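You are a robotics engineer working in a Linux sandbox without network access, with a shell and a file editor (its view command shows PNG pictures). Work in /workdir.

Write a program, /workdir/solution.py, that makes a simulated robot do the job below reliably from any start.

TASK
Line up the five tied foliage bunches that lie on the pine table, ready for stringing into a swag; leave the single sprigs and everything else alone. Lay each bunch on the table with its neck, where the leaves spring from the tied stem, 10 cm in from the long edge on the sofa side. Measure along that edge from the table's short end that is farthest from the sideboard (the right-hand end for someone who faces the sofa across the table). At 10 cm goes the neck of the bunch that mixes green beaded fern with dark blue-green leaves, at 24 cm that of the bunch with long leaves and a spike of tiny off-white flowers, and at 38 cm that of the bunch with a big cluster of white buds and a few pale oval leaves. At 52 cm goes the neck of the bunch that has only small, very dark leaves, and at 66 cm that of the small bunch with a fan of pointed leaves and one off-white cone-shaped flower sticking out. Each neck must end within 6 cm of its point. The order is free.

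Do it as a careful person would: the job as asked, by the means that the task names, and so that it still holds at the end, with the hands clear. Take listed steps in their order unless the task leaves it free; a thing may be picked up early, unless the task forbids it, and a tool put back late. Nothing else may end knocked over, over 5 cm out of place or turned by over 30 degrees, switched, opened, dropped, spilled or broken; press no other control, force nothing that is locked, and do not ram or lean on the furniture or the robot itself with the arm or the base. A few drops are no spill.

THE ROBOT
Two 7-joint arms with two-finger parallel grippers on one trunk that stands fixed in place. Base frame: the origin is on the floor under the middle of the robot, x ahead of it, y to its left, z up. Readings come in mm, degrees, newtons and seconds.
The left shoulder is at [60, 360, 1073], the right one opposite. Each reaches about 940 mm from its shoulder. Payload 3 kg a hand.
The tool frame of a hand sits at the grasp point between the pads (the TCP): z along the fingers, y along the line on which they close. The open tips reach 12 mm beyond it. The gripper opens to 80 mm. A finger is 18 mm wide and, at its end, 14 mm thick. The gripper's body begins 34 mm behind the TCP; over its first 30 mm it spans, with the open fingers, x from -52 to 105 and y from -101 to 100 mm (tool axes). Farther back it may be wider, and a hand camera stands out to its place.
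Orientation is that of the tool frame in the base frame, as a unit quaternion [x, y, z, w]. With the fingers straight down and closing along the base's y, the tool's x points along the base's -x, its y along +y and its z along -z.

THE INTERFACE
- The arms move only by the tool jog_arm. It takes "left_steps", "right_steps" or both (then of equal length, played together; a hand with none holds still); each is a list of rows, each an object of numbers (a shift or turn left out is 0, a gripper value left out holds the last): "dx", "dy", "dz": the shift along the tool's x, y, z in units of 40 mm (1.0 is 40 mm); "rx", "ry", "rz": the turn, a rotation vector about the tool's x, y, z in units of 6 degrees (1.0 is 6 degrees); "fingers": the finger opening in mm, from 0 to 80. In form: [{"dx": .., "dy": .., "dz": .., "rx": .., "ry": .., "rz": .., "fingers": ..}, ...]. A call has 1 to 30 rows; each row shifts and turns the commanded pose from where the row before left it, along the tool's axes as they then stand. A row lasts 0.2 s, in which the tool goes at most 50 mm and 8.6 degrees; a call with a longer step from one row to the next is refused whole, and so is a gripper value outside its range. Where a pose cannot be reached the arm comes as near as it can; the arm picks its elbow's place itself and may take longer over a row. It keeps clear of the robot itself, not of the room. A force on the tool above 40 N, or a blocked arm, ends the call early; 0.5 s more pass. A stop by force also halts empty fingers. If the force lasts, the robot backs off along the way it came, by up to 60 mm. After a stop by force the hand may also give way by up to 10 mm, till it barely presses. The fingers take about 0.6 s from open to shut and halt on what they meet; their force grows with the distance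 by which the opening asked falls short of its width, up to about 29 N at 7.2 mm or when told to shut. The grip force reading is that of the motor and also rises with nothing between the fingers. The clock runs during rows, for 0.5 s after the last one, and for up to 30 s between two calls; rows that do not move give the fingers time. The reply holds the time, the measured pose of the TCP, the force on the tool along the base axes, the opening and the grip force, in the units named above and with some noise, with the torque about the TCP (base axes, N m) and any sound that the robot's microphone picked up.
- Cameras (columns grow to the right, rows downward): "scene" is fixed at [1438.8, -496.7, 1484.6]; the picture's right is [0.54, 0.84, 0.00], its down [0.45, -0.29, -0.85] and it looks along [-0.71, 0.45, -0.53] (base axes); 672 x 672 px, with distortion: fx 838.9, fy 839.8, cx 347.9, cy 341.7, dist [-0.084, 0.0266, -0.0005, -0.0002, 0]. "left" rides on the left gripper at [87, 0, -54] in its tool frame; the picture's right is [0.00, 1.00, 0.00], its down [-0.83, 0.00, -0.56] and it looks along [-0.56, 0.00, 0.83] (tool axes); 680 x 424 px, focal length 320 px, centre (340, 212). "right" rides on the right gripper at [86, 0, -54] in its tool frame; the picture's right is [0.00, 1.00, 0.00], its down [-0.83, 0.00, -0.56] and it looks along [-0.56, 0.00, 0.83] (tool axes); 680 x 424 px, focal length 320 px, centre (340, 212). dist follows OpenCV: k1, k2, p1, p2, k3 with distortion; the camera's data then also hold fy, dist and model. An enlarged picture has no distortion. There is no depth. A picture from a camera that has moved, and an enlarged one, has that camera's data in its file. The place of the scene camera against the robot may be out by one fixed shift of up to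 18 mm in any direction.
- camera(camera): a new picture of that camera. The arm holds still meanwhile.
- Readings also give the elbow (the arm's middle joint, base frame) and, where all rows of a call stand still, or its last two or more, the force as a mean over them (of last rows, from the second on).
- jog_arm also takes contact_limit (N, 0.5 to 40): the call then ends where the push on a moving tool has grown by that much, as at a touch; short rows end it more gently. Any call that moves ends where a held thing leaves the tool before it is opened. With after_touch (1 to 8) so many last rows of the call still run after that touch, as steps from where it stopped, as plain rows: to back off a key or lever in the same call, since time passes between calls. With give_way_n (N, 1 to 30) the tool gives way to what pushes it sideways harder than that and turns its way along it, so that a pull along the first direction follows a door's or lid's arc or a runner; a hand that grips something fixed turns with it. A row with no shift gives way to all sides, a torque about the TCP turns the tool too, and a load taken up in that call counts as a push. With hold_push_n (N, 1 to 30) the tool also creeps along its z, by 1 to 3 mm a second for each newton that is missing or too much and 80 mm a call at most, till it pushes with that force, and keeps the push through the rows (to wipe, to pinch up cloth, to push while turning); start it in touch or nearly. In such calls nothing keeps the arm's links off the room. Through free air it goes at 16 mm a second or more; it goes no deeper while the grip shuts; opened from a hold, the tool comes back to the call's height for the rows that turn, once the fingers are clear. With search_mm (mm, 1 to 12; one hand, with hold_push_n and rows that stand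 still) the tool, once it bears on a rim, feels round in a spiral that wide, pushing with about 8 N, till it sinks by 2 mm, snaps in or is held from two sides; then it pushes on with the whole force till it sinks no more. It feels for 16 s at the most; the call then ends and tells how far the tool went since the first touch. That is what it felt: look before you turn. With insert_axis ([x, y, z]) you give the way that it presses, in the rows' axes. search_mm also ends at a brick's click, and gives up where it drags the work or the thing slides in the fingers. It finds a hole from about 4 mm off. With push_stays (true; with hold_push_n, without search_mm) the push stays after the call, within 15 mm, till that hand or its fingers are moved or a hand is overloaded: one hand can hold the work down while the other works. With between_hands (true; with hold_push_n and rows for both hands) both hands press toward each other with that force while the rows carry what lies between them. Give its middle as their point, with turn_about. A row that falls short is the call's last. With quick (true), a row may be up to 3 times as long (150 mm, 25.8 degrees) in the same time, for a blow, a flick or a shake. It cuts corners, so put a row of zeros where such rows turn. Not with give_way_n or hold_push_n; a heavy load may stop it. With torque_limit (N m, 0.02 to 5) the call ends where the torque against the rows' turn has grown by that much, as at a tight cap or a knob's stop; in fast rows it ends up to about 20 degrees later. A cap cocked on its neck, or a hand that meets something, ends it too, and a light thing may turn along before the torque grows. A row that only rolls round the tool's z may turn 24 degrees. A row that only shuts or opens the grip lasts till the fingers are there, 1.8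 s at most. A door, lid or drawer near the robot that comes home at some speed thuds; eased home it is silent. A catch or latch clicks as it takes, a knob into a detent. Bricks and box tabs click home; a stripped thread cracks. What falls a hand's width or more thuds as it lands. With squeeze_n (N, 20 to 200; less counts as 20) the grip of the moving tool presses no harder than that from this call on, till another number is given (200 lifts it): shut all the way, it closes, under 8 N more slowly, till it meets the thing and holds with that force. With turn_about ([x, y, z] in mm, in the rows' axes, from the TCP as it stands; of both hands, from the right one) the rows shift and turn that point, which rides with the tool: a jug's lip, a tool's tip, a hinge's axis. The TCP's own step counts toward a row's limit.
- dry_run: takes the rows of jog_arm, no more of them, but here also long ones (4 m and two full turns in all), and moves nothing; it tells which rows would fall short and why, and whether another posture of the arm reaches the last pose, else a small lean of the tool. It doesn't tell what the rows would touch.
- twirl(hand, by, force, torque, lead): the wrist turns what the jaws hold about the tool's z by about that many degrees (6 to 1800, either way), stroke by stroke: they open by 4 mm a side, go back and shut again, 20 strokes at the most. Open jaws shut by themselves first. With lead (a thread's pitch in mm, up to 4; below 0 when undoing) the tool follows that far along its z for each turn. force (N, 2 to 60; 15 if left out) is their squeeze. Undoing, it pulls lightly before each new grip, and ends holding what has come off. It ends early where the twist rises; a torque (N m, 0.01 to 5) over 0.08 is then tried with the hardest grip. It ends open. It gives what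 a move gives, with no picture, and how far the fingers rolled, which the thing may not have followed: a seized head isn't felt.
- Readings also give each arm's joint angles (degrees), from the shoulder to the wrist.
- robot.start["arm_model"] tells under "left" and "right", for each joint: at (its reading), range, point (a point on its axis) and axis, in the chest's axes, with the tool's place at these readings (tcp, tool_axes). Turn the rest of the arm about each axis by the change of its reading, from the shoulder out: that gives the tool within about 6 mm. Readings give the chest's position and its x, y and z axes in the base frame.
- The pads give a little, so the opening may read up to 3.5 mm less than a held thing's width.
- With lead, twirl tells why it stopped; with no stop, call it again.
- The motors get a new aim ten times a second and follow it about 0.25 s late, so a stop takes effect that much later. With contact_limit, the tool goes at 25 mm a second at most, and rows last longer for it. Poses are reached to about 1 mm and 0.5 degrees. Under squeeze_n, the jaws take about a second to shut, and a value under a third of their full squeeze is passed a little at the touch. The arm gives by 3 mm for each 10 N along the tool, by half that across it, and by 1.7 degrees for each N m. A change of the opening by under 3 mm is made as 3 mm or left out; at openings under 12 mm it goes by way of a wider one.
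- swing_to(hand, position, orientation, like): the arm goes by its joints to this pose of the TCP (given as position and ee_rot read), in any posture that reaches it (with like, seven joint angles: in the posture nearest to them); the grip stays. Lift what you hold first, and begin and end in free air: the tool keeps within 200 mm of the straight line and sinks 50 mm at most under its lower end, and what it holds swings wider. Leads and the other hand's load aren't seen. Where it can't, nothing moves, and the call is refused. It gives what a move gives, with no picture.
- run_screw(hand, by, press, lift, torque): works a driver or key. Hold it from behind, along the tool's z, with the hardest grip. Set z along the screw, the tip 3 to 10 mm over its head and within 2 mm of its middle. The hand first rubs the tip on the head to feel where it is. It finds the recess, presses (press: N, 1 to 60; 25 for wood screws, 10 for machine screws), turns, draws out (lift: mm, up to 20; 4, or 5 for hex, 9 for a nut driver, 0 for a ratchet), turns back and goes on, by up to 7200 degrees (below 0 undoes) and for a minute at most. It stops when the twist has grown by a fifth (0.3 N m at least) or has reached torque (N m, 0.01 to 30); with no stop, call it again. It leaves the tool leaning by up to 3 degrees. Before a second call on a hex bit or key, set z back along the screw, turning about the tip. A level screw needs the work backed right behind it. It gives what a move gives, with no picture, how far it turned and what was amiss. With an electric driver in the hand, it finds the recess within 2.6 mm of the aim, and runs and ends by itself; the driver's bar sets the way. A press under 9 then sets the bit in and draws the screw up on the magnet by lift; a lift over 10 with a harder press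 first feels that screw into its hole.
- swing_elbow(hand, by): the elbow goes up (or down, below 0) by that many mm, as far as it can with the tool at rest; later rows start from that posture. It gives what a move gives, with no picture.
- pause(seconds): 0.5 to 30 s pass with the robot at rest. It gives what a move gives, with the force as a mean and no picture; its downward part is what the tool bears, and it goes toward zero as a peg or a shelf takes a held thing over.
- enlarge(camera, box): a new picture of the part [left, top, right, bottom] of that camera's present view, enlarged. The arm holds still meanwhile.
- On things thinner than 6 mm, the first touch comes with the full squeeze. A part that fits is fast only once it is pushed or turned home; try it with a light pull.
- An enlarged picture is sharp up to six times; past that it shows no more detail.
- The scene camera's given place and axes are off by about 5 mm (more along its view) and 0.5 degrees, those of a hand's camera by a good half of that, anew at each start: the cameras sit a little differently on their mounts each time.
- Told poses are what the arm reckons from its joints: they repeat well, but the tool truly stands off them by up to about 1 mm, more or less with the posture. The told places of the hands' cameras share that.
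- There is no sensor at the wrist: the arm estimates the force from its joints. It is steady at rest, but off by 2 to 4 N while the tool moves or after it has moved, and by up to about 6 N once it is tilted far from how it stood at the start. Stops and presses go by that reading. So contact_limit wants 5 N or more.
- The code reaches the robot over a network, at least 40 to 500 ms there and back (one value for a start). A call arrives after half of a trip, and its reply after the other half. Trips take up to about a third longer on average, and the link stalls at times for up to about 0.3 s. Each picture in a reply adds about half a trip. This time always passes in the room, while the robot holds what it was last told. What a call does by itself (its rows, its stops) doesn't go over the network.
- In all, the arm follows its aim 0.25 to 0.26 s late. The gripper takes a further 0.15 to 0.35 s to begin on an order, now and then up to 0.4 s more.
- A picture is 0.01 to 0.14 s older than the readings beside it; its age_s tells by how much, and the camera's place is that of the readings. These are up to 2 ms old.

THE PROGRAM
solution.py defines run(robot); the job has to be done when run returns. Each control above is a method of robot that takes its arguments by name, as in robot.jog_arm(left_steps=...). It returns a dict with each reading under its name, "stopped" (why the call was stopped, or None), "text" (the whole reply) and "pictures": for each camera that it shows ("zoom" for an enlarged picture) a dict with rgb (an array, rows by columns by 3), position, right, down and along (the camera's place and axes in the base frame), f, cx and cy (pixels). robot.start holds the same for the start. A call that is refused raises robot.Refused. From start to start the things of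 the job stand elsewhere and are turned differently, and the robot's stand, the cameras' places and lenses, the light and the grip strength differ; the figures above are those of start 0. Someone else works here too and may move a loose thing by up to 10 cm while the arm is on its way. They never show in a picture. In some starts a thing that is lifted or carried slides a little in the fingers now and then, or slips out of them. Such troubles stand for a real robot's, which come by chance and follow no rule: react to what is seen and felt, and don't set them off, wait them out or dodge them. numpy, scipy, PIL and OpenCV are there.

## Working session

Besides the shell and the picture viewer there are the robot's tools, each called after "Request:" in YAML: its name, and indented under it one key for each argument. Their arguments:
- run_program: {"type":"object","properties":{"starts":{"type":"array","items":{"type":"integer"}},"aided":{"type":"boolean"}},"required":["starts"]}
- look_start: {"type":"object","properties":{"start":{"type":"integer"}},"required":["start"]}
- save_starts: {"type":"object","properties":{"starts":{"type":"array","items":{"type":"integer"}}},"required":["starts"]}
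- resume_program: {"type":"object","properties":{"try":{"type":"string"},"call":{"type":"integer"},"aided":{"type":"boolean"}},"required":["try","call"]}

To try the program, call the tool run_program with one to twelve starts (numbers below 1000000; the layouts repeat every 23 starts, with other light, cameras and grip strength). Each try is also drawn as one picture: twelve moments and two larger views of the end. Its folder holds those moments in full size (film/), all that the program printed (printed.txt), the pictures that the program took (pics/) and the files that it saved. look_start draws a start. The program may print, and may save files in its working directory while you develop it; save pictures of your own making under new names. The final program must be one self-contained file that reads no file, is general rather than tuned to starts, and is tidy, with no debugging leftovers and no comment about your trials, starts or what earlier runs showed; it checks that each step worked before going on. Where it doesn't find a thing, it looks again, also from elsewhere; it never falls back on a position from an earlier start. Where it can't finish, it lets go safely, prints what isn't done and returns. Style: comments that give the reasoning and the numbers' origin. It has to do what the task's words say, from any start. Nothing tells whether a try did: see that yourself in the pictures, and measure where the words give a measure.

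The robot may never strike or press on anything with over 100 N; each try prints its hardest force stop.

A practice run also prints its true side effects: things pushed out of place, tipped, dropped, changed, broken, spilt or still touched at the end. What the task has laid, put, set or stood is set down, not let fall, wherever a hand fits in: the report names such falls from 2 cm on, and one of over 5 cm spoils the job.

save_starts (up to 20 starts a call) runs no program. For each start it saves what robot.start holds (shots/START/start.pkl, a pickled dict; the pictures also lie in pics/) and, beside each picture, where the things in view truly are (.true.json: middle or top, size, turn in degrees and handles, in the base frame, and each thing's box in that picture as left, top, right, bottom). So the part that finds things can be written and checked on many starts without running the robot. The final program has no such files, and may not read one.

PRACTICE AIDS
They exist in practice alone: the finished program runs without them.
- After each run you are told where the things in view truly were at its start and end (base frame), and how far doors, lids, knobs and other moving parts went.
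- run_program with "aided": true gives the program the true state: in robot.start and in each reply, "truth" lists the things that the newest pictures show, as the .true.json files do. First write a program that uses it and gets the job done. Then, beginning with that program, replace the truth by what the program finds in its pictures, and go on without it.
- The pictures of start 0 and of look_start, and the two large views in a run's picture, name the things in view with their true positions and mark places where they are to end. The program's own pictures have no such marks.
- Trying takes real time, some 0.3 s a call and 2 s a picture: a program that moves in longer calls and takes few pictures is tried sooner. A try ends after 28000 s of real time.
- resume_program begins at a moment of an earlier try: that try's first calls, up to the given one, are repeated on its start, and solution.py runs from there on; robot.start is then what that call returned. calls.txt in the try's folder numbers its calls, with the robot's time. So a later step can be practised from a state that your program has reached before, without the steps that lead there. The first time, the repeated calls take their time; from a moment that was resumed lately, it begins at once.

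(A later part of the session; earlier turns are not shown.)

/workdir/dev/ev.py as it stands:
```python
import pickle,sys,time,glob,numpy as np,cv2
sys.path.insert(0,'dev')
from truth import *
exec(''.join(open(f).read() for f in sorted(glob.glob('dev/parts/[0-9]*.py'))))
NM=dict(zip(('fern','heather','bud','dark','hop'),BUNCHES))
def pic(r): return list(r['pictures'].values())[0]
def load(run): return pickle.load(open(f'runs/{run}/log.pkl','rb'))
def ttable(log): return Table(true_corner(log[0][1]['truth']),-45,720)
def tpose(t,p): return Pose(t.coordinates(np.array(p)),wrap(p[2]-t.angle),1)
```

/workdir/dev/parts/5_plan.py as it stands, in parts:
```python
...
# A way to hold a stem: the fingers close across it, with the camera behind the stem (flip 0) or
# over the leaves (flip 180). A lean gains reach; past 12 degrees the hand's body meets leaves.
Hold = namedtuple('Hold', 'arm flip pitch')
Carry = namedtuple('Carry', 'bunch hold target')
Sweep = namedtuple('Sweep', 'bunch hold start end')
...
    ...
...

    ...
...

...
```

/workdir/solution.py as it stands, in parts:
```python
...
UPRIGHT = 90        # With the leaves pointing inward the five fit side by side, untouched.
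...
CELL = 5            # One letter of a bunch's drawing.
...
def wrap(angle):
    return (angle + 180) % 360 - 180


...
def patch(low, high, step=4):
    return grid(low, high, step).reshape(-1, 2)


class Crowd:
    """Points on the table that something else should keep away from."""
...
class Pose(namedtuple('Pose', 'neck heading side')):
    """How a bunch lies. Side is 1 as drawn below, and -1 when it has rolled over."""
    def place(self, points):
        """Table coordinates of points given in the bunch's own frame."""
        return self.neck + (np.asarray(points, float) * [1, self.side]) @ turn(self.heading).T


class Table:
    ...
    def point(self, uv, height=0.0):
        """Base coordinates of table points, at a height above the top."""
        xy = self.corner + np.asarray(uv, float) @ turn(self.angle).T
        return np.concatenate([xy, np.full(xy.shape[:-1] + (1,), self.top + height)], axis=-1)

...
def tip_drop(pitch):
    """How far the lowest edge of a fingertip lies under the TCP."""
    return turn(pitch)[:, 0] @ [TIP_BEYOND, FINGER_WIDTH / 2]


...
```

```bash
class Planner:
    """Chooses the next move from one survey. Costs are in rough, common units of nuisance."""

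    def __init__(self, table, survey, arms, arm_in_use, tried):
        """tried counts the earlier moves, by (bunch, kind of move) and by (bunch, hold)."""
        self.table, self.poses, self.arm_in_use, self.tried = table, survey.poses, arm_in_use, tried
        self.arms, self.litter = arms, Crowd(survey.litter)
        self.holds = [Hold(*choice) for choice in product(arms, (0, 180), (0, 6, 12))]
        self.bodies = {bunch: pose.place(bunch.body) for bunch, pose in self.poses.items()}
        self.others = {bunch: Crowd(*(body for other, body in self.bodies.items()
                                      if other is not bunch)) for bunch in self.poses}
        self.waiting = [bunch for bunch in self.poses if not self.in_place(bunch)]

    def in_place(self, bunch):
        pose = self.poses[bunch]
        miss = np.linalg.norm(pose.neck - bunch.goal)
        if self.tried[bunch, Carry] >= 4:       # Stop fussing once it is safely within bounds.
            return miss < TOLERANCE - 20
        return miss < SETTLED and abs(wrap(pose.heading - UPRIGHT)) < 40

    def next_move(self):
        """The best move now, or None if nothing helps."""
        bunches = [bunch for bunch in self.waiting if not self.buried(bunch)]
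        ready = [bunch for bunch in bunches if self.ready(bunch)]
        return (self.cheapest(self.carry_to_goal(bunch, overlap=3) for bunch in ready)
                or self.cheapest(self.free_up(bunch) for bunch in bunches if bunch not in ready)
                or self.cheapest(self.carry_aside(bunch) for bunch in ready)
                or self.cheapest(self.carry_to_goal(bunch, overlap=np.inf) for bunch in bunches))

    @staticmethod
    def cheapest(option_lists):
        options = [option for options in option_lists for option in options]
        return min(options, key=lambda option: option[0])[1] if options else None

    def buried(self, bunch):
        """Where two bunches overlap, the one with the higher leaves lies on top and goes first.

        If that one gets nowhere in several moves, the other has its turn.
        """
        def rank(one):
            return sum(self.tried[one, kind] for kind in (Carry, Sweep, Drag)) // 5, -one.height

        here = Crowd(self.bodies[bunch], self.poses[bunch].place(bunch.finger_room))
        return any(rank(other) < rank(bunch) and here.hits(self.bodies[other], CELL) > 2
                   for other in self.waiting)

    def strain(self, bunch, hold, pose):
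        position = self.table.point(pose.place([-bunch.grip, 0]), tip_drop(hold.pitch))
        return hold.arm.strain(position, self.table.angle + pose.heading + hold.flip, hold.pitch)

    def least_strain(self, bunch, pose):
        return min(self.strain(bunch, hold, pose) for hold in self.holds)

    def crowding(self, bunch, pose):
        """How many points of the fingers' room other bunches take up."""
        return self.others[bunch].hits(pose.place(bunch.finger_room), CELL)

    def littered(self, bunch, pose):
        """Twine within the fingers' room would be pinched with the stem and carried off."""
        return self.litter.hits(pose.place(bunch.finger_room), 3)

    def ready(self, bunch):
        """Whether the stem can be taken as it lies.

        The survey can't tell a leaf just inside the fingers' room from one just outside. So
        each clearing move earns the bunch a try, and the fingers' landing decides.
        """
        pose = self.poses[bunch]
        cleared = self.tried[bunch, Sweep] + self.tried[bunch, Drag] > self.tried[bunch, Carry]
        return (self.least_strain(bunch, pose) <= 1 and not self.littered(bunch, pose)
                and self.crowding(bunch, pose) <= (30 if cleared else 3))

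    def hold_cost(self, bunch, hold):
        """Rather stay with the same arm, upright, and vary what has been tried before."""
        return (3 * (hold.arm is not self.arm_in_use) + hold.flip / 180 + hold.pitch / 6
                + 2 * self.tried[bunch, hold])

    def carry_costs(self, bunch, start, target):
        """(cost, hold) for each hold that gets the bunch from one pose to the other."""
        middle = bunch.leaves.mean(axis=0)
        for hold in self.holds:
            strains = [self.strain(bunch, hold, pose) for pose in (start, target)]
            if max(strains) > 1:
                continue
            first, last = (hold.arm.wound(self.table.point(pose.place([-bunch.grip, 0])),
                                          self.table.angle + pose.heading + hold.flip)
                           for pose in (start, target))
            # A bunch that slips on the way has to land on the table.
            if all(Pose(start.neck + t * (target.neck - start.neck),
                        start.heading + t * (last - first), start.side).place(middle).min() > 15
                   for t in np.linspace(0.2, 0.8, 4)):
                yield 2 * sum(strains) + abs(last - first) / 90 + self.hold_cost(bunch, hold), hold

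    def later_goals(self, bunch):
        """The room that the other waiting bunches will need."""
        return Crowd(*(other.goal_pose(self.poses[other].side).place(other.body)
                       for other in self.waiting if other is not bunch))

    def carry_to_goal(self, bunch, overlap):
        """Carries to the bunch's point that lay at most so many of its cells on other bunches."""
        start, later = self.poses[bunch], self.later_goals(bunch)
        for lean, shift in product(range(-30, 31, 10), ((0, 0), (12, 0), (-12, 0), (0, -12))):
            target = Pose(bunch.goal + shift, UPRIGHT + lean, start.side)
            body = target.place(bunch.body)
            hits = self.others[bunch].hits(body, CELL) + 5 * self.crowding(bunch, target)
            if hits <= overlap:
                untidy = abs(lean) / 4 + np.hypot(*shift) / 3 + hits + later.hits(body, CELL) / 3
                for cost, hold in self.carry_costs(bunch, start, target):
                    yield untidy + cost, Carry(bunch, hold, target)

    def carry_aside(self, bunch):
        """A carry to a free spot, for the other arm to take over or to make way for a bunch."""
        start, later = self.poses[bunch], self.later_goals(bunch)
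        goal = bunch.goal_pose(start.side)
        in_the_way = (later.hits(self.bodies[bunch], CELL)
                      + self.others[bunch].hits(self.bodies[bunch], CELL) > 2)
        if not in_the_way and any(self.carry_costs(bunch, start, goal)):
            return
        spots = []
        for neck, heading in product(patch((100, 100), (700, 380), 40), range(0, 181, 45)):
            spot = Pose(neck, heading, start.side)
            body = spot.place(bunch.body)
            room = np.vstack([body, spot.place(bunch.finger_room * [1, 1.5])])
            if room.min() > 20 and not self.others[bunch].hits(room, 15):
                spots.append((later.hits(body, CELL) / 10 + self.litter.hits(room, 8) / 3
                              + np.linalg.norm(neck - bunch.goal) / 40, spot))
        for awkward, spot in sorted(spots, key=lambda item: item[0]):
            onward = [cost for cost, _ in self.carry_costs(bunch, spot, goal)]
            for cost, hold in self.carry_costs(bunch, start, spot) if onward else ():
                yield awkward + cost + min(onward), Carry(bunch, hold, spot)

    def free_up(self, bunch):
        """Moves that make a bunch ready. Sweeps get two chances for each drag."""
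        pose = self.poses[bunch]
        only_crowded = self.least_strain(bunch, pose) <= 1 and not self.littered(bunch, pose)
        if only_crowded and self.tried[bunch, Sweep] < 2 * (1 + self.tried[bunch, Drag]):
            return list(self.sweeps(bunch)) or self.drags(bunch)
        return self.drags(bunch)

    def sweeps(self, bunch):
        """Shut fingers land behind the stem's tip and push the neighbour's leaves aside."""
        pose = self.poses[bunch]
        fingers = patch((-FINGER_WIDTH / 2, -FINGER_THICKNESS), (FINGER_WIDTH / 2, FINGER_THICKNESS))
        behind = -(bunch.stem.length + FINGER_WIDTH / 2 + 7)       # 7: the survey's error.
        for free_side, hold in product((1, -1), self.holds):
            # The stroke ends with the fingers' far face 10 mm beyond the room that a grasp needs.
            start, end = np.array([behind, 30 * free_side]), np.array([behind, -22 * free_side])
            stroke = pose.place(np.vstack([fingers + point for point in np.linspace(start, end, 3)]))
            strain = self.strain(bunch, hold, pose._replace(neck=pose.place([behind + bunch.grip, 0])))
            if (strain < 0.8 and not self.others[bunch].hits(pose.place(fingers + start), CELL)
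                    and self.others[bunch].hits(stroke, CELL) and not self.litter.hits(stroke, 3)):
                yield (2 * strain + self.hold_cost(bunch, hold),
                       Sweep(bunch, hold, pose.place(start), pose.place(end)))

    def drags(self, bunch):
        """Shut fingers press lightly on the leaves and slide the bunch to a better place."""
        if self.tried[bunch, Drag] >= 6:
            return
        pose, middle = self.poses[bunch], bunch.leaves.mean(axis=0)
        # Press where the leaves are dense, as near the middle as the arm gets. A lean of 30
        # degrees toward the shoulder adds some 80 mm of reach.
        dense = cKDTree(bunch.leaves).query_ball_point(bunch.leaves, 16, return_length=True) > 33
        presses = []
        for point, arm, skew in product(bunch.leaves[dense][::3], self.arms, (-20, 0, 20)):
            position = self.table.point(pose.place(point), bunch.height + tip_drop(30))
            yaw = bearing(arm.shoulder - position) + skew
            strain = arm.strain(position, yaw, 30)
            if strain <= 1 and self.others[bunch].gaps(pose.place(point)) > 20:
                hold = Hold(arm, yaw - self.table.angle - pose.heading, 30)
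                presses.append((np.linalg.norm(point - middle) / 15 + 2 * strain, hold, point))
        if not presses:
            return
        _, hold, point = min(presses, key=lambda press: press[0])
        start = pose.place(point)
        yaw = self.table.angle + pose.heading + hold.flip
        for direction, length in product(range(0, 360, 15), (50, 75, 100)):
            way = length * turn(direction)[:, 0]
            # The leaves slip a little under the fingers and follow about three quarters of it.
            after = pose._replace(neck=pose.neck + 0.75 * way)
            swept = Crowd(*(self.bodies[bunch] + t * way for t in (0.25, 0.5, 0.75, 1)))
            reach = hold.arm.strain(self.table.point(start + way, bunch.height), yaw, 30)
            if reach <= 1.1 and after.place(middle).min() > 60 and after.neck.min() > 30:
                strain = self.least_strain(bunch, after)
                yield (length / 50 + 5 * strain + 20 * max(0, strain - 0.7)
                       + self.crowding(bunch, after) / 3 + self.littered(bunch, after)
                       + swept.hits(self.litter.tree.data, 8)
                       + self.others[bunch].hits(after.place(bunch.body), 10) / 5,
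                       Drag(bunch, hold, start, start + way))


E
cat > dev/parts/6_job.py <<'E'
# ---------------------------------------------------------------- the job

class Job:
    # Camera places in front of the robot from which to look down for the table's corner.
    OVERVIEWS = ((480, 120, 1180), (480, -10, 1180), (400, 250, 1180), (400, -120, 1180))
    # Where on the table the camera stands for a survey. From the first place, 440 mm up, four
    # enlarged parts cover the whole line and all that lies in reach behind it.
    STATIONS = ((370, 100), (560, 180), (180, 180))
    STEM_FOUND = 0.55       # A stem scores 0.65 to 1 in its close-up, anything else under 0.5.

    def __init__(self, robot):
        self.robot = robot
        self.arms = [Arm(robot, 'left'), Arm(robot, 'right')]
        self.arm = self.arms[0]
        self.table = self.survey = None
        self.sightings = []
        self.tried = Counter()
        self.setbacks = 0       # Moves that have failed in a row.
        self.holding = False

    # -- getting about

    def height(self):
        """Of the fingertips above the table."""
        return self.arm.position[2] - tip_drop(self.arm.pitch) - self.table.top

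    def above(self, uv, height):
        """The TCP's position with the fingertips at this height over a table point."""
        return self.table.point(uv, height + tip_drop(self.arm.pitch))

    def straight_to(self, height):
        return self.arm.position + [0, 0, height - self.height()]

    def rise(self):
        """Straight up, and slowly while the fingers are still among leaves."""
        if self.table is None:
            return
        for height, step in ((CLOSE_UP, 15), (HOVER, 40)):
            if self.height() < height - 5:
                self.arm.glide(self.straight_to(height), self.arm.yaw, self.arm.pitch, step)

    def use(self, arm):
        """Only one arm is over the table at a time."""
        self.rise()
        for other in self.arms:
            if other is not arm:
                other.park()
        self.arm = arm

    def approach(self, hold, heading, uv, height, fingers):
        """Come down from above to a height that is still clear of all leaves."""
        self.use(hold.arm)
        position = self.table.point(uv, HOVER + tip_drop(hold.pitch))
        yaw = self.arm.wound(position, self.table.angle + heading + hold.flip)
        self.arm.move(position, yaw, hold.pitch, fingers)
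        self.arm.move(self.above(uv, height), step=30)

    # -- looking

    def find_table(self):
        self.use(self.arm)
        for place in self.OVERVIEWS:
            try:
                self.arm.aim_camera(np.array(place), 0, CAMERA_TILT)
                picture = self.arm.look()
                sighting = sight_corner(picture)
            except Trouble:
                continue
            if sighting is not None:
                self.sightings.append((picture['position'], *sighting))
                for earlier in self.sightings[:-1]:
                    self.table = triangulate_table([earlier, self.sightings[-1]])
                    if self.table is not None:
                        self.sightings = [earlier, self.sightings[-1]]
                        return
        raise Trouble("the table's corner was not found")

    def look_round(self):
        """Survey the table: from further places if a bunch is missing or moves keep failing."""
        self.rise()
        pictures = []
        for count in range(len(self.STATIONS)):
            station = self.STATIONS[(self.setbacks // 2 + count) % len(self.STATIONS)]
            for pitch in (0, 25):       # The far half, then the near half.
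                self.arm.aim_camera(self.table.point(station, 440), self.table.angle + 90, pitch)
                pictures += [self.arm.look([left, 0, left + 450, FINGER_ROW]) for left in (230, 0)]
            self.survey = Survey(self.table, pictures)
            if len(self.survey.poses) == len(BUNCHES):
                return

    def calibrate(self, arm):
        """Touch a bare spot for the table's height, and check the camera on the fingertips.

        A grasp has to be right to about 3 mm, which the camera's told place alone is not.
        """
        things = Crowd(self.survey.litter,
                       *(pose.place(bunch.body) for bunch, pose in self.survey.poses.items()))

        def merit(uv):
            position = self.table.point(uv)
            return min(things.gaps(uv), 110) - 100 * arm.strain(position, arm.easy_yaw(position), 0)

        spots = sorted(patch((100, 80), (660, 440), 40), key=merit, reverse=True)
        spot = spots[2 * self.tried[arm] % 10]
        self.tried[arm] += 1
        heading = arm.easy_yaw(self.table.point(spot)) - self.table.angle
        # The height from two pictures may be out by 15 mm.
        self.approach(Hold(arm, 0, 0), heading, spot, 55, OPENING)
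        if not arm.feel(self.above(spot, -20)) or self.height() > 20:
            raise Trouble('the fingers did not meet the table where it should be')
        top = self.table.top + self.height()
        arm.move(self.straight_to(self.height() + 15))
        picture = arm.look()
        seen = fingertip_pixel(picture)
        if seen is None:
            raise Trouble('the spot for the touch was not bare')
        *told, depth = project(picture, arm.position + arm.rotation.apply(FINGERTIP_EDGE))
        arm.camera_shift = (told - seen) * depth / picture['f']
        corner = np.mean([eye + ray * (eye[2] - top) for eye, ray, _ in self.sightings], axis=0)
        self.table = Table(corner[:2], self.table.angle, top)

    # -- the three moves

    def grasp(self, bunch, hold):
        """Take the stem just behind the wire loop, with the fingertips down on the table."""
        pose = self.survey.poses[bunch]
        self.approach(hold, pose.heading, pose.place([-bunch.grip - SLIDE_IN, 0]), CLOSE_UP, OPENING)
        arm = self.arm
        score, seen = fit_stem(self.table, arm.look(), bunch, pose)
        if score > self.STEM_FOUND:
            pose = seen
        elif self.tried[bunch, 'unseen'] < 3:       # After that it is hidden, not gone.
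            self.tried[bunch, 'unseen'] += 1
            raise Trouble('its stem is not where the survey showed it')
        yaw = arm.yaw + wrap(self.table.angle + pose.heading + hold.flip - arm.yaw)
        # A finger that lands on the loop stops 2 to 4 mm high; then try again farther back.
        for back in (bunch.grip, bunch.grip + SLIDE_IN):
            landing = pose.place([-back - SLIDE_IN, 0])
            arm.move(self.straight_to(CLOSE_UP))
            arm.move(self.above(landing, CLOSE_UP), yaw)
            arm.feel(self.above(landing, -2.5))
            if self.height() < 1.6:
                break
        else:
            raise Trouble('the fingers landed on something')
        # Pads that press on the table jam as they close, so slide in a little above it.
        level = max(self.height(), 0) + 0.5
        arm.glide(self.straight_to(level), yaw, hold.pitch, 2)
        arm.glide(self.above(pose.place([-back, 0]), level), yaw, hold.pitch, 2)
        self.holding = True
        arm.set_fingers(0)
        # The pads give, so a stem may read thinner; a loop or leaves add 5 mm or more.
        if not 0.4 * bunch.pinch < arm.opening < bunch.pinch + 4:
            raise Trouble(f'the fingers closed to {arm.opening:.0f} mm, not on the bare stem')
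        return pose._replace(neck=pose.place([bunch.grip - back, 0]))

    def set_down(self):
        """Lower what the hand holds until it rests, and only then open."""
        if self.arm.opening > 1:
            for _ in range(2):      # Drooping leaves may meet the table first.
                if self.height() > 3:
                    self.arm.feel(self.straight_to(0.5), step=4)
        # Open no wider than needed, so as not to push twine or leaves about.
        self.arm.set_fingers(min(self.arm.opening + 12, 80))
        self.holding = False

    def carry(self, bunch, hold, target):
        pose = self.grasp(bunch, hold)
        arm = self.arm
        site = target.place([-bunch.grip, 0])
        yaw = arm.wound(self.table.point(site), self.table.angle + target.heading + hold.flip)
        arm.move(self.straight_to(CARRY), step=9)
        arm.move(self.above(site, CARRY), yaw, step=30)
        if arm.opening < 0.4 * bunch.pinch:
            raise Trouble('it slipped out of the fingers')
        self.set_down()
        # Back away from the loop before rising, or a finger could hook it.
        away = self.above(target.place([-bunch.grip - SLIDE_IN, 0]), self.height() + 0.5)
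        arm.glide(away, arm.yaw, arm.pitch, 4)

    def sweep(self, bunch, hold, start, end):
        self.approach(hold, self.survey.poses[bunch].heading, start, CLOSE_UP, 0)
        # 3 mm over the table the fingers catch every leaf, yet pass over twine.
        self.arm.feel(self.above(start, 3), step=4)
        if self.height() > 7:
            raise Trouble('the fingers landed on something')
        self.arm.feel(self.above(end, 3), step=5)
        # Ease off the leaves, so that they don't ride up with the fingers.
        ease = self.above(start, 3) - self.arm.position
        self.arm.feel(self.arm.position + ease * 5 / max(np.linalg.norm(ease), 5), step=5)

    def drag(self, bunch, hold, start, end):
        self.approach(hold, self.survey.poses[bunch].heading, start, CLOSE_UP + 10, 0)
        if not self.arm.feel(self.above(start, 2), step=3):
            raise Trouble('the fingers met no leaves')
        # One more millimetre presses with about 3 N: enough for the leaves to follow.
        self.arm.glide(self.above(end, self.height() - 1), self.arm.yaw, self.arm.pitch, 8)

    # -- putting it together

    def work(self):
        self.find_table()
        actions = {Carry: self.carry, Sweep: self.sweep, Drag: self.drag}
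        for _ in range(MAX_MOVES):
            try:
                self.look_round()
                move = Planner(self.table, self.survey, self.arms, self.arm, self.tried).next_move()
                if move is None:
                    return
                if move.hold.arm.camera_shift is None:
                    self.calibrate(move.hold.arm)
                    continue
                print(f'{type(move).__name__}: {move.bunch.name}, {move.hold.arm.side} arm')
                self.tried.update([(move.bunch, type(move)), (move.bunch, move.hold)])
                actions[type(move)](*move)
                self.setbacks = 0
            except (Trouble, self.robot.Refused) as trouble:
                print(f'  That did not work: {trouble}')
                self.setbacks += 1
                self.let_go()
        self.look_round()

    def let_go(self):
        if self.holding:
            self.set_down()
        self.rise()

    def report(self):
        poses = self.survey.poses if self.survey else {}
        for bunch in BUNCHES:
            if bunch not in poses:
                print(f'NOT DONE: the {bunch.name} was not found')
                continue
            miss = np.linalg.norm(poses[bunch].neck - bunch.goal)
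            verdict = 'Done' if miss < TOLERANCE else 'NOT DONE'
            print(f'{verdict}: the neck of the {bunch.name} is {miss:.0f} mm from its point')


def run(robot):
    job = Job(robot)
    try:
        job.work()
    except (Trouble, robot.Refused) as trouble:
        print(f'Stopped: {trouble}')
    finally:
        job.let_go()
    job.report()
E
python3 - <<'E'
s=open('/workdir/dev/parts/3_vision.py').read()
s=s.replace("the earlier one counts","the later one counts").replace("for picture in reversed(pictures):","for picture in pictures:")
open('/workdir/dev/parts/3_vision.py','w').write(s)
E
cat > dev/wrap.py <<'E'


# ---- dev only
import pickle as _pk
_run=run
def run(robot):
    log=[('',robot.start)]; T={}; st={'tag':''}
    NM=dict(zip(BUNCHES,('fern','heather','bud','dark','hop')))
    class P:
        start=robot.start; Refused=robot.Refused
        def __getattr__(s,k):
            def f(**a):
                r=getattr(robot,k)(**a)
                if 'truth' in r: T.update(true_poses(r['truth']))
                if k in('camera','enlarge'): log.append((st['tag'],r))
                return r
            return f
    def err(t,b,p):
        if NM[b] not in T: return ''
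        q=T[NM[b]]; e=(p.neck-t.coordinates(np.array(q)))@turn(q[2]-t.angle); return '(%.1f %.1f %d%s)'%(*e,wrap(p.heading+t.angle-q[2]),'' if p.side>0 else 'M')
    g=globals(); fs=g['fit_stem']; meta=[]
    def fit(t,pic,b,pose):
        s,p=fs(t,pic,b,pose); print('   fit %.2f'%s,err(t,b,pose),err(t,b,p),end=''); meta.append(('fit',len(log)-1,NM[b],dict(pic,rgb=None),vars(t).copy(),tuple(pose),T.get(NM[b]))); return s,p
    g['fit_stem']=fit
    lr=Job.look_round; gr=Job.grasp; ca=Job.calibrate; cy=Job.carry; ft=Job.find_table
    def look(s):
        st['tag']='survey'; n=len(log); lr(s); st['tag']='other'; v=s.survey
        meta.append(('survey',n,len(log),s.arm.camera_shift,vars(s.table).copy(),dict(T)))
        bad=[b for b in BUNCHES if b not in v.poses or v.scores[b]<.36 or (NM[b] in T and (v.poses[b].side<0 or np.linalg.norm(v.poses[b].neck-s.table.coordinates(np.array(T[NM[b]])))>11))]
        if bad: print('   survey',*['%s %.2f %s'%(NM[b],v.scores.get(b,0),err(s.table,b,v.poses[b]) if b in v.poses else 'MISS') for b in bad])
    def grasp(s,b,h):
        try: return gr(s,b,h)
        finally: print(' f%d p%d h%.1f w%.1f'%(h.flip,h.pitch,s.height(),s.arm.opening))
    def cal(s,a):
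        t=s.table.top; ca(s,a); print('   cal',a.side,a.camera_shift.round(1),'%.1f %.1f'%(t,s.table.top),s.table.corner.round(),round(s.table.angle,1))
    Job.look_round=look; Job.grasp=grasp; Job.calibrate=cal
    try: _run(P())
    finally: _pk.dump((log,meta),open('log2.pkl','wb'))
E
cat > dev/build.sh <<'E'
#!/bin/sh
cd /workdir
cat dev/parts/[0-9]*.py > dev/final.py
if [ "$1" = dev ]; then cat dev/final.py dev/truth.py dev/wrap.py > solution.py; else cp dev/final.py solution.py; fi
python3 -m py_compile solution.py
E
chmod +x dev/build.sh; dev/build.sh dev
cat > dev/t6.py <<'E'
exec(open('dev/ev.py').read())
import motion
assert np.allclose(tool_rotation(40,20).as_matrix(),motion.tool_rotation(40,20).as_matrix())
class R: pass
tw=np.vstack([np.linspace(a,b,20) for a,b in (((323,13),(388,55)),((388,55),(398,138)),((398,138),(352,171)),((536,268),(586,293)))])
for s in range(23):
    r=R(); r.start=pickle.load(open(f'shots/{s}/start.pkl','rb')); th=start_things(s); t=Table(true_corner(th),-45,720)
    sv=R(); sv.poses={NM[n]:tpose(t,p) for n,p in true_poses(th).items()}; sv.litter=tw
    arms=[Arm(r,'left'),Arm(r,'right')]; arm=arms[0]; tried=Counter(); o=[]; t0=time.time(); inv={v:k for k,v in NM.items()}
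    for i in range(15):
        pl=Planner(t,sv,arms,arm,tried); m=pl.next_move()
        if m is None: break
        tried.update([(m.bunch,type(m)),(m.bunch,m.hold)]); arm=m.hold.arm; x='%s:%s'%(inv[m.bunch][:2],arm.side[0])
        if type(m) is Carry:
            sv.poses[m.bunch]=m.target; x+='%s%s'%('F' if m.hold.flip else '',m.hold.pitch or '')
            if (m.target.neck!=m.bunch.goal).any() or m.target.heading!=90: x+='(%d,%d,%d)'%(*m.target.neck,m.target.heading)
        elif type(m) is Sweep:
            x+='SW'; h=sv.poses[NM['heather']]
            if inv[m.bunch]=='bud': sv.poses[NM['heather']]=h._replace(heading=h.heading+13)
        else:
            p=sv.poses[m.bunch]; x+='DR(%d,%d)'%tuple(m.end-m.start); sv.poses[m.bunch]=p._replace(neck=p.neck+.75*(m.end-m.start))
        o.append(x)
    print(s,' '.join(o),'' if not pl.waiting else 'LEFT','%.0fs'%(time.time()-t0))
E
python3 dev/t6.py
```

```text
hop r 0.84/0.49(0.2 0.3 -1) o 0.92/0.04(0.0 0.7 -1) r 0.87/0.49(0.9 0.6 -4) o 0.92/0.04(-0.6 0.5 0) r 0.80/0.37(0.4 2.1 1) o 0.87/0.12(0.8 1.2 0) r 0.83/0.34(2.0 2.1 -4) o 0.82/0.13(0.9 2.3 -1) r 0.81/0.38(-0.8 0.6 -1) o 0.85/0.13(-0.3 -0.1 -1) r 0.85/0.52(0.6 1.7 -1) o 0.90/0.12(-0.8 0.9 -1)
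dark r 0.90/0.20(-0.7 -0.8 3) o 0.89/0.13(-0.4 0.0 4) rF 0.87/0.41(-0.9 -1.5 4) oF 0.86/0.21(-0.8 -0.8 5) r 0.86/0.25(-0.5 -1.2 2) o 0.90/0.13(-1.0 0.0 4) rF 0.71/0.30(-2.3 -0.1 4) oF 0.73/0.32(-2.6 -0.9 3) rF 0.83/0.35(-0.2 0.1 5) oF 0.85/0.26(-0.8 -0.4 4) rF 0.87/0.35(0.2 -1.5 4) oF 0.76/0.31(-0.9 -0.8 4)
bud r 0.89/0.15(1.3 -1.9 -2) o 0.73/0.34(-1.3 -2.2 -5) r 0.82/0.12(-0.3 0.4 -3) o 0.60/0.34(-4.9 0.2 -2) r 0.84/0.12(2.8 -2.1 -3) r 0.66/0.12(3.8 -1.1 -2) r 0.90/0.12(0.9 -1.8 -2) r 0.79/0.13(1.0 -1.1 -4)
fern r 0.86/0.13(-0.0 -0.8 1) o 0.85/0.16(0.3 -2.0 0) r 0.87/0.11(-0.7 -1.1 1) o 0.86/0.17(-0.4 -1.3 1) r 0.81/0.05(7.8 -7.1 1) r 0.84/0.12(2.9 -4.8 1)
heather r 0.84/0.52(-0.4 -0.8 -1) o 0.82/0.13(-0.5 0.3 0) r 0.83/0.52(-0.9 -0.6 0) o 0.64/0.14(0.8 1.1 4) r 0.57/0.48(8.9 -19.8 -7) r 0.66/0.47(3.3 -5.0 -2)
0 ho:r da:lF6 bu:lSW bu:lF fe:lF he:l  0s
1 ho:r da:lF12(508,100,60) bu:lSW bu:lF fe:lF he:l  0s
2 fe:lF ho:r bu:rSW bu:r6 he:r da:lDR(-75,0) da:l  1s
3 ho:r bu:rSW bu:r6 fe:r he:r LEFT 0s
4 ho:r bu:rSW bu:r6 fe:r he:r da:lDR(0,-75) da:r  1s
5 ho:r bu:rSW bu:r6 fe:r he:r da:lDR(0,-75) da:r  0s
6 ho:r da:r bu:rSW bu:r6 fe:r he:r  0s
7 ho:r da:lF12(508,100,60) bu:lSW bu:lF fe:lF he:lF  0s
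8 ho:r bu:rSW bu:r6 fe:r he:r da:lDR(-86,-50) da:lDR(-100,0) da:lF  1s
9 ho:r da:r bu:rSW bu:r6 fe:r he:r  0s
10 ho:r da:lF12(508,100,60) bu:lSW bu:lF fe:lF he:l  0s
11 ho:r bu:rSW bu:r6 fe:r he:r da:lDR(-86,-50) da:lDR(-53,-53) da:r  1s
12 ho:r bu:rSW bu:r6 fe:r he:r da:rDR(0,-75) da:r  1s
13 ho:r bu:rSW bu:r6 fe:r he:r da:lDR(-70,-70) da:r  1s
14 ho:r da:r bu:rSW bu:r6 fe:r he:r  0s
15 ho:r da:r bu:rSW bu:r6 fe:r he:r  0s
16 da:l bu:lSW bu:lF(368,100,90) fe:lF he:l ho:rSW ho:r6  0s
17 fe:lF ho:r da:r bu:rSW bu:r6 he:r  0s
18 ho:r da:lF12(508,100,60) bu:lSW bu:lF fe:lF he:l  0s
19 ho:r bu:rSW bu:r6 fe:r he:r da:lDR(-50,-86) da:lDR(-72,-19) da:r  1s
20 ho:r bu:rSW bu:r6 he:r fe:r da:lDR(-75,0) da:rF12(520,100,70)  1s
21 ho:r da:r bu:rSW bu:r6 fe:r he:r  0s
22 ho:r bu:rSW bu:r6 fe:r he:r da:lDR(-96,-25) da:l  0s
```

```bash
cd /workdir && python3 - <<'E'
s=open('dev/parts/5_plan.py').read()
s=s.replace("""# over the leaves (flip 180). A lean gains reach; past 12 degrees the hand's body meets leaves.
""","""# over the leaves (flip 180). A lean gains about 2.5 mm of reach a degree, but it lowers the back
# of the hand; so a steep one is for the flipped hold, whose back is away from the leaves.
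""")
s=s.replace("""        self.holds = [Hold(*choice) for choice in product(arms, (0, 180), (0, 6, 12))]
""","""        self.holds = [Hold(arm, flip, pitch) for arm in arms for flip in (0, 180)
                      for pitch in range(0, 31 if flip else 13, 6)]
""")
s=s.replace("""        position = self.table.point(pose.place([-bunch.grip, 0]), tip_drop(hold.pitch))
        return hold""","""        \"\"\"The arm's strain at the stem; out of reach if the hand's back would meet a bunch.\"\"\"
        if hold.pitch > 12 and self.others[bunch].hits(pose.place(HAND_BACK - [bunch.grip, 0]), 15):
            return 9
        position = self.table.point(pose.place([-bunch.grip, 0]), tip_drop(hold.pitch))
        return hold""")
s=s.replace("""Carry = namedtuple""","""HAND_BACK = patch((-90, -100), (-30, 100), 20)      # Its low part, from the grip, in a steep lean.
Carry = namedtuple""")
s=s.replace("""        start, later = self.poses[bunch], self.later_goals(bunch)
        for lean, shift in product(range(-30, 31, 10), ((0, 0), (12, 0), (-12, 0), (0, -12))):
            target = Pose(bunch.goal + shift, UPRIGHT + lean, start.side)
            body = target.place(bunch.body)
            hits = self.others[bunch].hits(body, CELL) + 5 * self.crowding(bunch, target)
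""","""        start, later = self.poses[bunch], self.later_goals(bunch)
        stems = Crowd(*(self.poses[other].place(other.finger_room)
                        for other in self.waiting if other is not bunch))
        for lean, shift in product(range(-20, 21, 10), ((0, 0), (12, 0), (-12, 0), (0, -12))):
            target = Pose(bunch.goal + shift, UPRIGHT + lean, start.side)
            body = target.place(bunch.body)
            hits = (self.others[bunch].hits(body, CELL) + stems.hits(body, 2 * CELL)
                    + 5 * self.crowding(bunch, target))
""")
open('dev/parts/5_plan.py','w').write(s)
E
python3 dev/t6.py; dev/build.sh dev
```

```text
0 ho:r da:lF6 bu:lSW bu:lF fe:lF he:l  0s
1 ho:r bu:rSW bu:r6(380,100,80) fe:r he:r da:lF(340,300,135) da:r  1s
2 ho:r fe:r(100,100,100) da:lF24 bu:lSW bu:lF he:lF  0s
3 ho:r bu:rSW bu:r6 fe:r he:r LEFT 0s
4 ho:r bu:rSW bu:r6 fe:r he:r da:lDR(0,-75) da:r  0s
5 ho:r bu:rSW bu:r6 fe:r he:r da:lDR(0,-75) da:r  0s
6 ho:r da:r bu:rSW bu:r6 fe:r he:r  0s
7 ho:r bu:rSW bu:r6 fe:r he:r da:l(460,100,45) da:r  1s
8 ho:r bu:rSW bu:r6 fe:r he:r da:lDR(-86,-50) da:lDR(-100,0) da:lF  0s
9 ho:r da:r bu:rSW bu:r6 fe:r he:r  0s
10 ho:r bu:rSW bu:r6(380,100,100) fe:r he:r da:l(460,100,45) da:r  1s
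11 ho:r bu:rSW bu:r6 fe:r he:r da:lDR(-86,-50) da:lDR(-53,-53) da:r  1s
12 ho:r bu:rSW bu:r6 fe:r he:r da:rDR(0,-75) da:r  0s
13 ho:r bu:rSW bu:r6 fe:r he:r da:lDR(-70,-70) da:r  0s
14 ho:r da:r bu:rSW bu:r6 fe:r he:r  0s
15 ho:r da:r bu:rSW bu:r6 fe:r he:r  0s
16 ho:r da:r bu:rSW bu:r6 fe:r he:r  0s
17 ho:r da:r fe:r(100,100,100) bu:rSW bu:r6 he:r  0s
18 ho:r bu:rSW bu:r6 he:r fe:r da:lF6(460,100,45) da:r  1s
19 ho:r bu:rSW bu:r6 fe:r he:r da:lDR(-50,-86) da:lDR(-72,-19) da:r  1s
20 ho:r bu:rSW bu:r6 he:r fe:r da:lDR(-75,0) da:rF12(520,100,70)  1s
21 ho:r da:r bu:rSW bu:r6 fe:r he:r  0s
22 ho:r bu:rSW bu:r6 fe:r he:r da:lDR(-96,25) da:l  0s
```

Request:
run_program:
  starts: [3,8]
  aided: true

```text
start 3: the program ran to its end; ended at 385 s after 238 calls; force stops 0; side effects: none; picture: runs/013_start3/film.png
truly, at the start (base frame, mm): white hop bunch middle [687.0, -202.0, 725.0], turned 170.0 degrees; pine table top [1000.0, -165.0, 720.0], turned 135.0 degrees; dark eucalyptus bunch middle [875.0, 52.0, 734.0], turned 76.0 degrees; white bud bunch middle [645.0, 49.0, 729.0], turned 135.0 degrees; trailing fern bunch middle [504.0, 62.0, 724.0], turned 135.0 degrees; white heather bunch middle [636.0, 97.0, 727.0], turned 135.0 degrees; dark eucalyptus spray of the trailing fern bunch middle [510.0, 137.0, 732.0], turned to 1.3 degrees (shut 0.0, open 30.0); bead fern spray of the trailing fern bunch middle [545.0, 130.0, 728.0], turned to -0.4 degrees (shut 0.0, open 30.0); main spray of the trailing fern bunch middle [564.0, 140.0, 724.0], turned to 1.3 degrees (shut 0.0, open 30.0); white hop spray of the white hop bunch middle [603.0, -168.0, 732.0], turned to -0.6 degrees (shut 0.0, open 30.0); sage leaf spray of the white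 bud bunch middle [610.0, 80.0, 736.0], turned to 0.4 degrees (shut 0.0, open 30.0); main spray of the white bud bunch middle [553.0, 65.0, 731.0], turned to 3.7 degrees (shut 0.0, open 30.0); leaf rosette of the white heather bunch middle [649.0, 89.0, 730.0], turned to -0.8 degrees (shut 0.0, open 30.0); white bud spray of the white bud bunch middle [599.0, 32.0, 738.0], turned to -4.8 degrees (shut 0.0, open 30.0); willow leaf spray of the white hop bunch middle [661.0, -149.0, 730.0], turned to -0.4 degrees (shut 0.0, open 30.0); main spray of the white hop bunch middle [668.0, -150.0, 725.0], turned to 0.5 degrees (shut 0.0, open 30.0)
truly, at the end (base frame, mm): white hop bunch middle [827.0, -319.0, 725.0], turned 81.0 degrees; pine table top [1000.0, -165.0, 720.0], turned 135.0 degrees; dark eucalyptus bunch middle [875.0, 52.0, 734.0], turned 76.0 degrees; white bud bunch middle [661.0, -97.0, 727.0], turned 9.0 degrees; trailing fern bunch middle [441.0, 102.0, 724.0], turned 118.0 degrees; white heather bunch middle [634.0, 107.0, 727.0], turned 150.0 degrees; leaf rosette of the white heather bunch middle [648.0, 102.0, 730.0], turned to -1.3 degrees (shut 0.0, open 30.0); main spray of the trailing fern bunch middle [520.0, 160.0, 724.0], turned to 1.1 degrees (shut 0.0, open 30.0); willow leaf spray of the white heather bunch middle [716.0, 125.0, 728.0], turned to -0.2 degrees (shut 0.0, open 30.0); bead fern spray of the trailing fern bunch middle [499.0, 156.0, 729.0], turned to -0.5 degrees (shut 0.0, open 30.0); main spray of the white heather bunch middle [728.0, 89.0, 729.0], turned to -0.3 degrees (shut 0.0, open 30.0); dark eucalyptus spray of the trailing fern bunch middle [469.0, 172.0, 732.0], turned to 1.1 degrees (shut 0.0, open 30.0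); white bud spray of the white bud bunch middle [676.0, -51.0, 740.0], turned to -4.8 degrees (shut 0.0, open 30.0); main spray of the white bud bunch middle [728.0, -32.0, 731.0], turned to 1.7 degrees (shut 0.0, open 30.0); sage leaf spray of the white bud bunch middle [708.0, -88.0, 733.0], turned to -0.6 degrees (shut 0.0, open 30.0); short piece of twine middle [619.0, -113.0, 721.0]
truly, parts that move: dark eucalyptus spray of the trailing fern bunch turns from 0 (shut) to 30 (open) degrees: 1.3 at the start, 1 to 1.4 on the way, 1.1 at the end; bead fern spray of the trailing fern bunch turns from 0 (shut) to 30 (open) degrees: -0.4 at the start, -2.6 to -0.4 on the way, -0.5 at the end; main spray of the trailing fern bunch turns from 0 (shut) to 30 (open) degrees: 1.3 at the start, -4.6 to 1.3 on the way, 1.1 at the end; white hop spray of the white hop bunch turns from 0 (shut) to 30 (open) degrees: -0.6 at the start, -2.3 to -0.6 on the way, -0.9 at the end; sage leaf spray of the white bud bunch turns from 0 (shut) to 30 (open) degrees: 0.4 at the start, -0.8 to 1.1 on the way, -0.6 at the end; main spray of the white bud bunch turns from 0 (shut) to 30 (open) degrees: 3.7 at the start, -0.9 to 3.7 on the way, 1.7 at the end; leaf rosette of the white heather bunch turns from 0 (shut) to 30 (open) degrees: -0.8 at the start, -2.5 to -0.8 on the way, -1.3 at the end; white bud spray of the white bud bunch turns from 0 (shut) to 30 (open) degrees: -4.8 at the start, -4.8 to -3.5 on the way, -4.8 at the end
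its aim
Drag: flower spike bunch, left arm
  That did not work: the left arm fell short of its aim
Drag: flower spike bunch, left arm
  That did not work: the left arm fell short of its aim
Drag: flower spike bunch, left arm
  That did not work: the left arm fell short of its aim
Drag: flower spike bunch, left arm
  That did not work: the left arm fell short of its aim
Carry: fern bunch, left arm
   fit 0.80 (-2.7 -2.0 0) (1.9 -0.2 2) f180 p0 h1.4 w4.9
Carry: flower spike bunch, left arm
 f180 p0 h119.6 w24.1
  That did not work: the left arm fell short of its aim
  That did not work: the left arm fell short of its aim
  That did not work: the left arm fell short of its aim
  That did not work: the left arm fell short of its aim
  That did not work: the left arm fell short of its aim
  That did not work: the left arm fell short of its aim
  That did not work: the left arm fell short of its aim
  That did not work: the left arm fell short of its aim
  That did not work: the left arm fell short of its aim
  That did not work: the left arm fell short of its aim
  That did not work: the left arm fell short of its aim
  That did not work: the left arm fell short of its aim
  That did not work: the left arm fell short of its aim
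  That did not work: the left arm fell short of its aim
  That did not work: the left arm fell short of its aim
  That did not work: the left arm fell short of its aim
  That did not work: the left arm fell short of its aim
  That did not work: the left arm fell short of its aim
  That did not work: the left arm fell short of its aim
  That did not work: the left arm fell short of its aim
  That did not work: the left arm fell short of its aim
  That did not work: the left arm fell short of its aim
  That did not work: the left arm fell short of its aim
  That did not work: the left arm fell short of its aim
  That did not work: the left arm fell short of its aim
  That did not work: the left arm fell short of its aim
  That did not work: the left arm fell short of its aim
  That did not work: the left arm fell short of its aim
  That did not work: the left arm fell short of its aim
Stopped: the left arm fell short of its aim
Done: the neck of the fern bunch is 4 mm from its point
NOT DONE: the neck of the flower spike bunch is 158 mm from its point
Done: the neck of the white bud bunch is 6 mm from its point
NOT DONE: the neck of the dark leaf bunch is 293 mm from its point
Done: the neck of the cone flower bunch is 9 mm from its point

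start 8: the program ran to its end; ended at 225 s after 170 calls; force stops 0; side effects: none; picture: runs/013_start8/film.png
truly, at the start (base frame, mm): white hop bunch middle [580.0, -127.0, 725.0], turned 168.0 degrees; pine table top [929.0, -95.0, 720.0], turned 135.0 degrees; dark eucalyptus bunch middle [866.0, 47.0, 734.0], turned 171.0 degrees; white bud bunch middle [575.0, 119.0, 729.0], turned 135.0 degrees; trailing fern bunch middle [434.0, 132.0, 724.0], turned 135.0 degrees; white heather bunch middle [565.0, 168.0, 727.0], turned 135.0 degrees; main spray of the trailing fern bunch middle [493.0, 211.0, 724.0], turned to 1.3 degrees (shut 0.0, open 30.0); bead fern spray of the trailing fern bunch middle [474.0, 200.0, 728.0], turned to -0.4 degrees (shut 0.0, open 30.0); sage leaf spray of the white bud bunch middle [539.0, 151.0, 736.0], turned to 0.4 degrees (shut 0.0, open 30.0); dark eucalyptus spray of the trailing fern bunch middle [439.0, 208.0, 732.0], turned to 1.3 degrees (shut 0.0, open 30.0); leaf rosette of the white heather bunch middle [578.0, 160.0, 730.0], turned to -0.8 degrees (shut 0.0, open 30.0); main spray of the white bud bunch middle [483.0, 135.0, 731.0], turned to 3.7 degrees (shut 0.0, open 30.0); willow leaf spray of the white heather bunch middle [650.0, 166.0, 728.0], turned to -0.2 degrees (shut 0.0, open 30.0); white bud spray of the white bud bunch middle [528.0, 103.0, 738.0], turned to -4.8 degrees (shut 0.0, open 30.0); main spray of the white heather bunch middle [652.0, 126.0, 729.0], turned to -0.3 degrees (shut 0.0, open 30.0); white hop spray of the white hop bunch middle [497.0, -89.0, 732.0], turned to -0.7 degrees (shut 0.0, open 30.0)
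truly, at the end (base frame, mm): white hop bunch middle [749.0, -249.0, 725.0], turned 83.0 degrees; pine table top [929.0, -95.0, 720.0], turned 135.0 degrees; dark eucalyptus bunch middle [866.0, 47.0, 734.0], turned 171.0 degrees; white bud bunch middle [586.0, -25.0, 727.0], turned 9.0 degrees; trailing fern bunch middle [434.0, 132.0, 724.0], turned 135.0 degrees; white heather bunch middle [564.0, 180.0, 727.0], turned 148.0 degrees; white bud spray of the white bud bunch middle [601.0, 21.0, 740.0], turned to -4.8 degrees (shut 0.0, open 30.0); leaf rosette of the white heather bunch middle [578.0, 175.0, 730.0], turned to -1.4 degrees (shut 0.0, open 30.0); main spray of the white heather bunch middle [658.0, 160.0, 729.0], turned to -0.2 degrees (shut 0.0, open 30.0); main spray of the white bud bunch middle [653.0, 39.0, 731.0], turned to 1.5 degrees (shut 0.0, open 30.0); willow leaf spray of the white heather bunch middle [647.0, 195.0, 729.0], turned to -0.1 degrees (shut 0.0, open 30.0); sage leaf spray of the white bud bunch middle [633.0, -16.0, 733.0], turned to -0.5 degrees (shut 0.0, open 30.0); main spray of the trailing fern bunch middle [493.0, 211.0, 724.0], turned to 1.1 degrees (shut 0.0, open 30.0); bead fern spray of the trailing fern bunch middle [474.0, 200.0, 729.0], turned to -0.5 degrees (shut 0.0, open 30.0); dark eucalyptus spray of the trailing fern bunch middle [439.0, 208.0, 732.0], turned to 1.1 degrees (shut 0.0, open 30.0); short piece of twine middle [549.0, -42.0, 721.0]
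truly, parts that move: main spray of the trailing fern bunch turns from 0 (shut) to 30 (open) degrees: 1.3 at the start, 1.1 to 1.3 on the way, 1.1 at the end; bead fern spray of the trailing fern bunch turns from 0 (shut) to 30 (open) degrees: -0.4 at the start, -0.5 to -0.4 on the way, -0.5 at the end; sage leaf spray of the white bud bunch turns from 0 (shut) to 30 (open) degrees: 0.4 at the start, -0.6 to 1.1 on the way, -0.5 at the end; dark eucalyptus spray of the trailing fern bunch turns from 0 (shut) to 30 (open) degrees: 1.3 at the start, 1.1 to 1.3 on the way, 1.1 at the end; leaf rosette of the white heather bunch turns from 0 (shut) to 30 (open) degrees: -0.8 at the start, -2.3 to -0.8 on the way, -1.4 at the end; main spray of the white bud bunch turns from 0 (shut) to 30 (open) degrees: 3.7 at the start, -0.9 to 3.7 on the way, 1.5 at the end; willow leaf spray of the white heather bunch turns from 0 (shut) to 30 (open) degrees: -0.2 at the start, -0.2 to -0.1 on the way, -0.1 at the end; white bud spray of the white bud bunch turns from 0 (shut) to 30 (open) degrees: -4.8 at the start, -4.8 to -3.5 on the way, -4.8 at the end
: white bud bunch, right arm
   fit 0.78 (-2.6 -0.5 0) (1.6 -0.4 -3) f0 p6 h0.2 w4.5
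   cal left [-1.4 -0.3] 720.1 720.2 [219. 156.] -45.0
Drag: flower spike bunch, left arm
  That did not work: the left arm fell short of its aim
  That did not work: the left arm fell short of its aim
  That did not work: the left arm fell short of its aim
  That did not work: the left arm fell short of its aim
  That did not work: the left arm fell short of its aim
  That did not work: the left arm fell short of its aim
  That did not work: the left arm fell short of its aim
  That did not work: the left arm fell short of its aim
  That did not work: the left arm fell short of its aim
  That did not work: the left arm fell short of its aim
  That did not work: the left arm fell short of its aim
  That did not work: the left arm fell short of its aim
  That did not work: the left arm fell short of its aim
  That did not work: the left arm fell short of its aim
  That did not work: the left arm fell short of its aim
  That did not work: the left arm fell short of its aim
  That did not work: the left arm fell short of its aim
  That did not work: the left arm fell short of its aim
  That did not work: the left arm fell short of its aim
  That did not work: the left arm fell short of its aim
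  That did not work: the left arm fell short of its aim
  That did not work: the left arm fell short of its aim
  That did not work: the left arm fell short of its aim
  That did not work: the left arm fell short of its aim
  That did not work: the left arm fell short of its aim
  That did not work: the left arm fell short of its aim
  That did not work: the left arm fell short of its aim
  That did not work: the left arm fell short of its aim
  That did not work: the left arm fell short of its aim
  That did not work: the left arm fell short of its aim
  That did not work: the left arm fell short of its aim
  That did not work: the left arm fell short of its aim
  That did not work: the left arm fell short of its aim
  That did not work: the left arm fell short of its aim
  That did not work: the left arm fell short of its aim
Stopped: the left arm fell short of its aim
NOT DONE: the neck of the fern bunch is 82 mm from its point
NOT DONE: the neck of the flower spike bunch is 161 mm from its point
Done: the neck of the white bud bunch is 4 mm from its point
NOT DONE: the neck of the dark leaf bunch is 268 mm from its point
Done: the neck of the cone flower bunch is 6 mm from its point
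```

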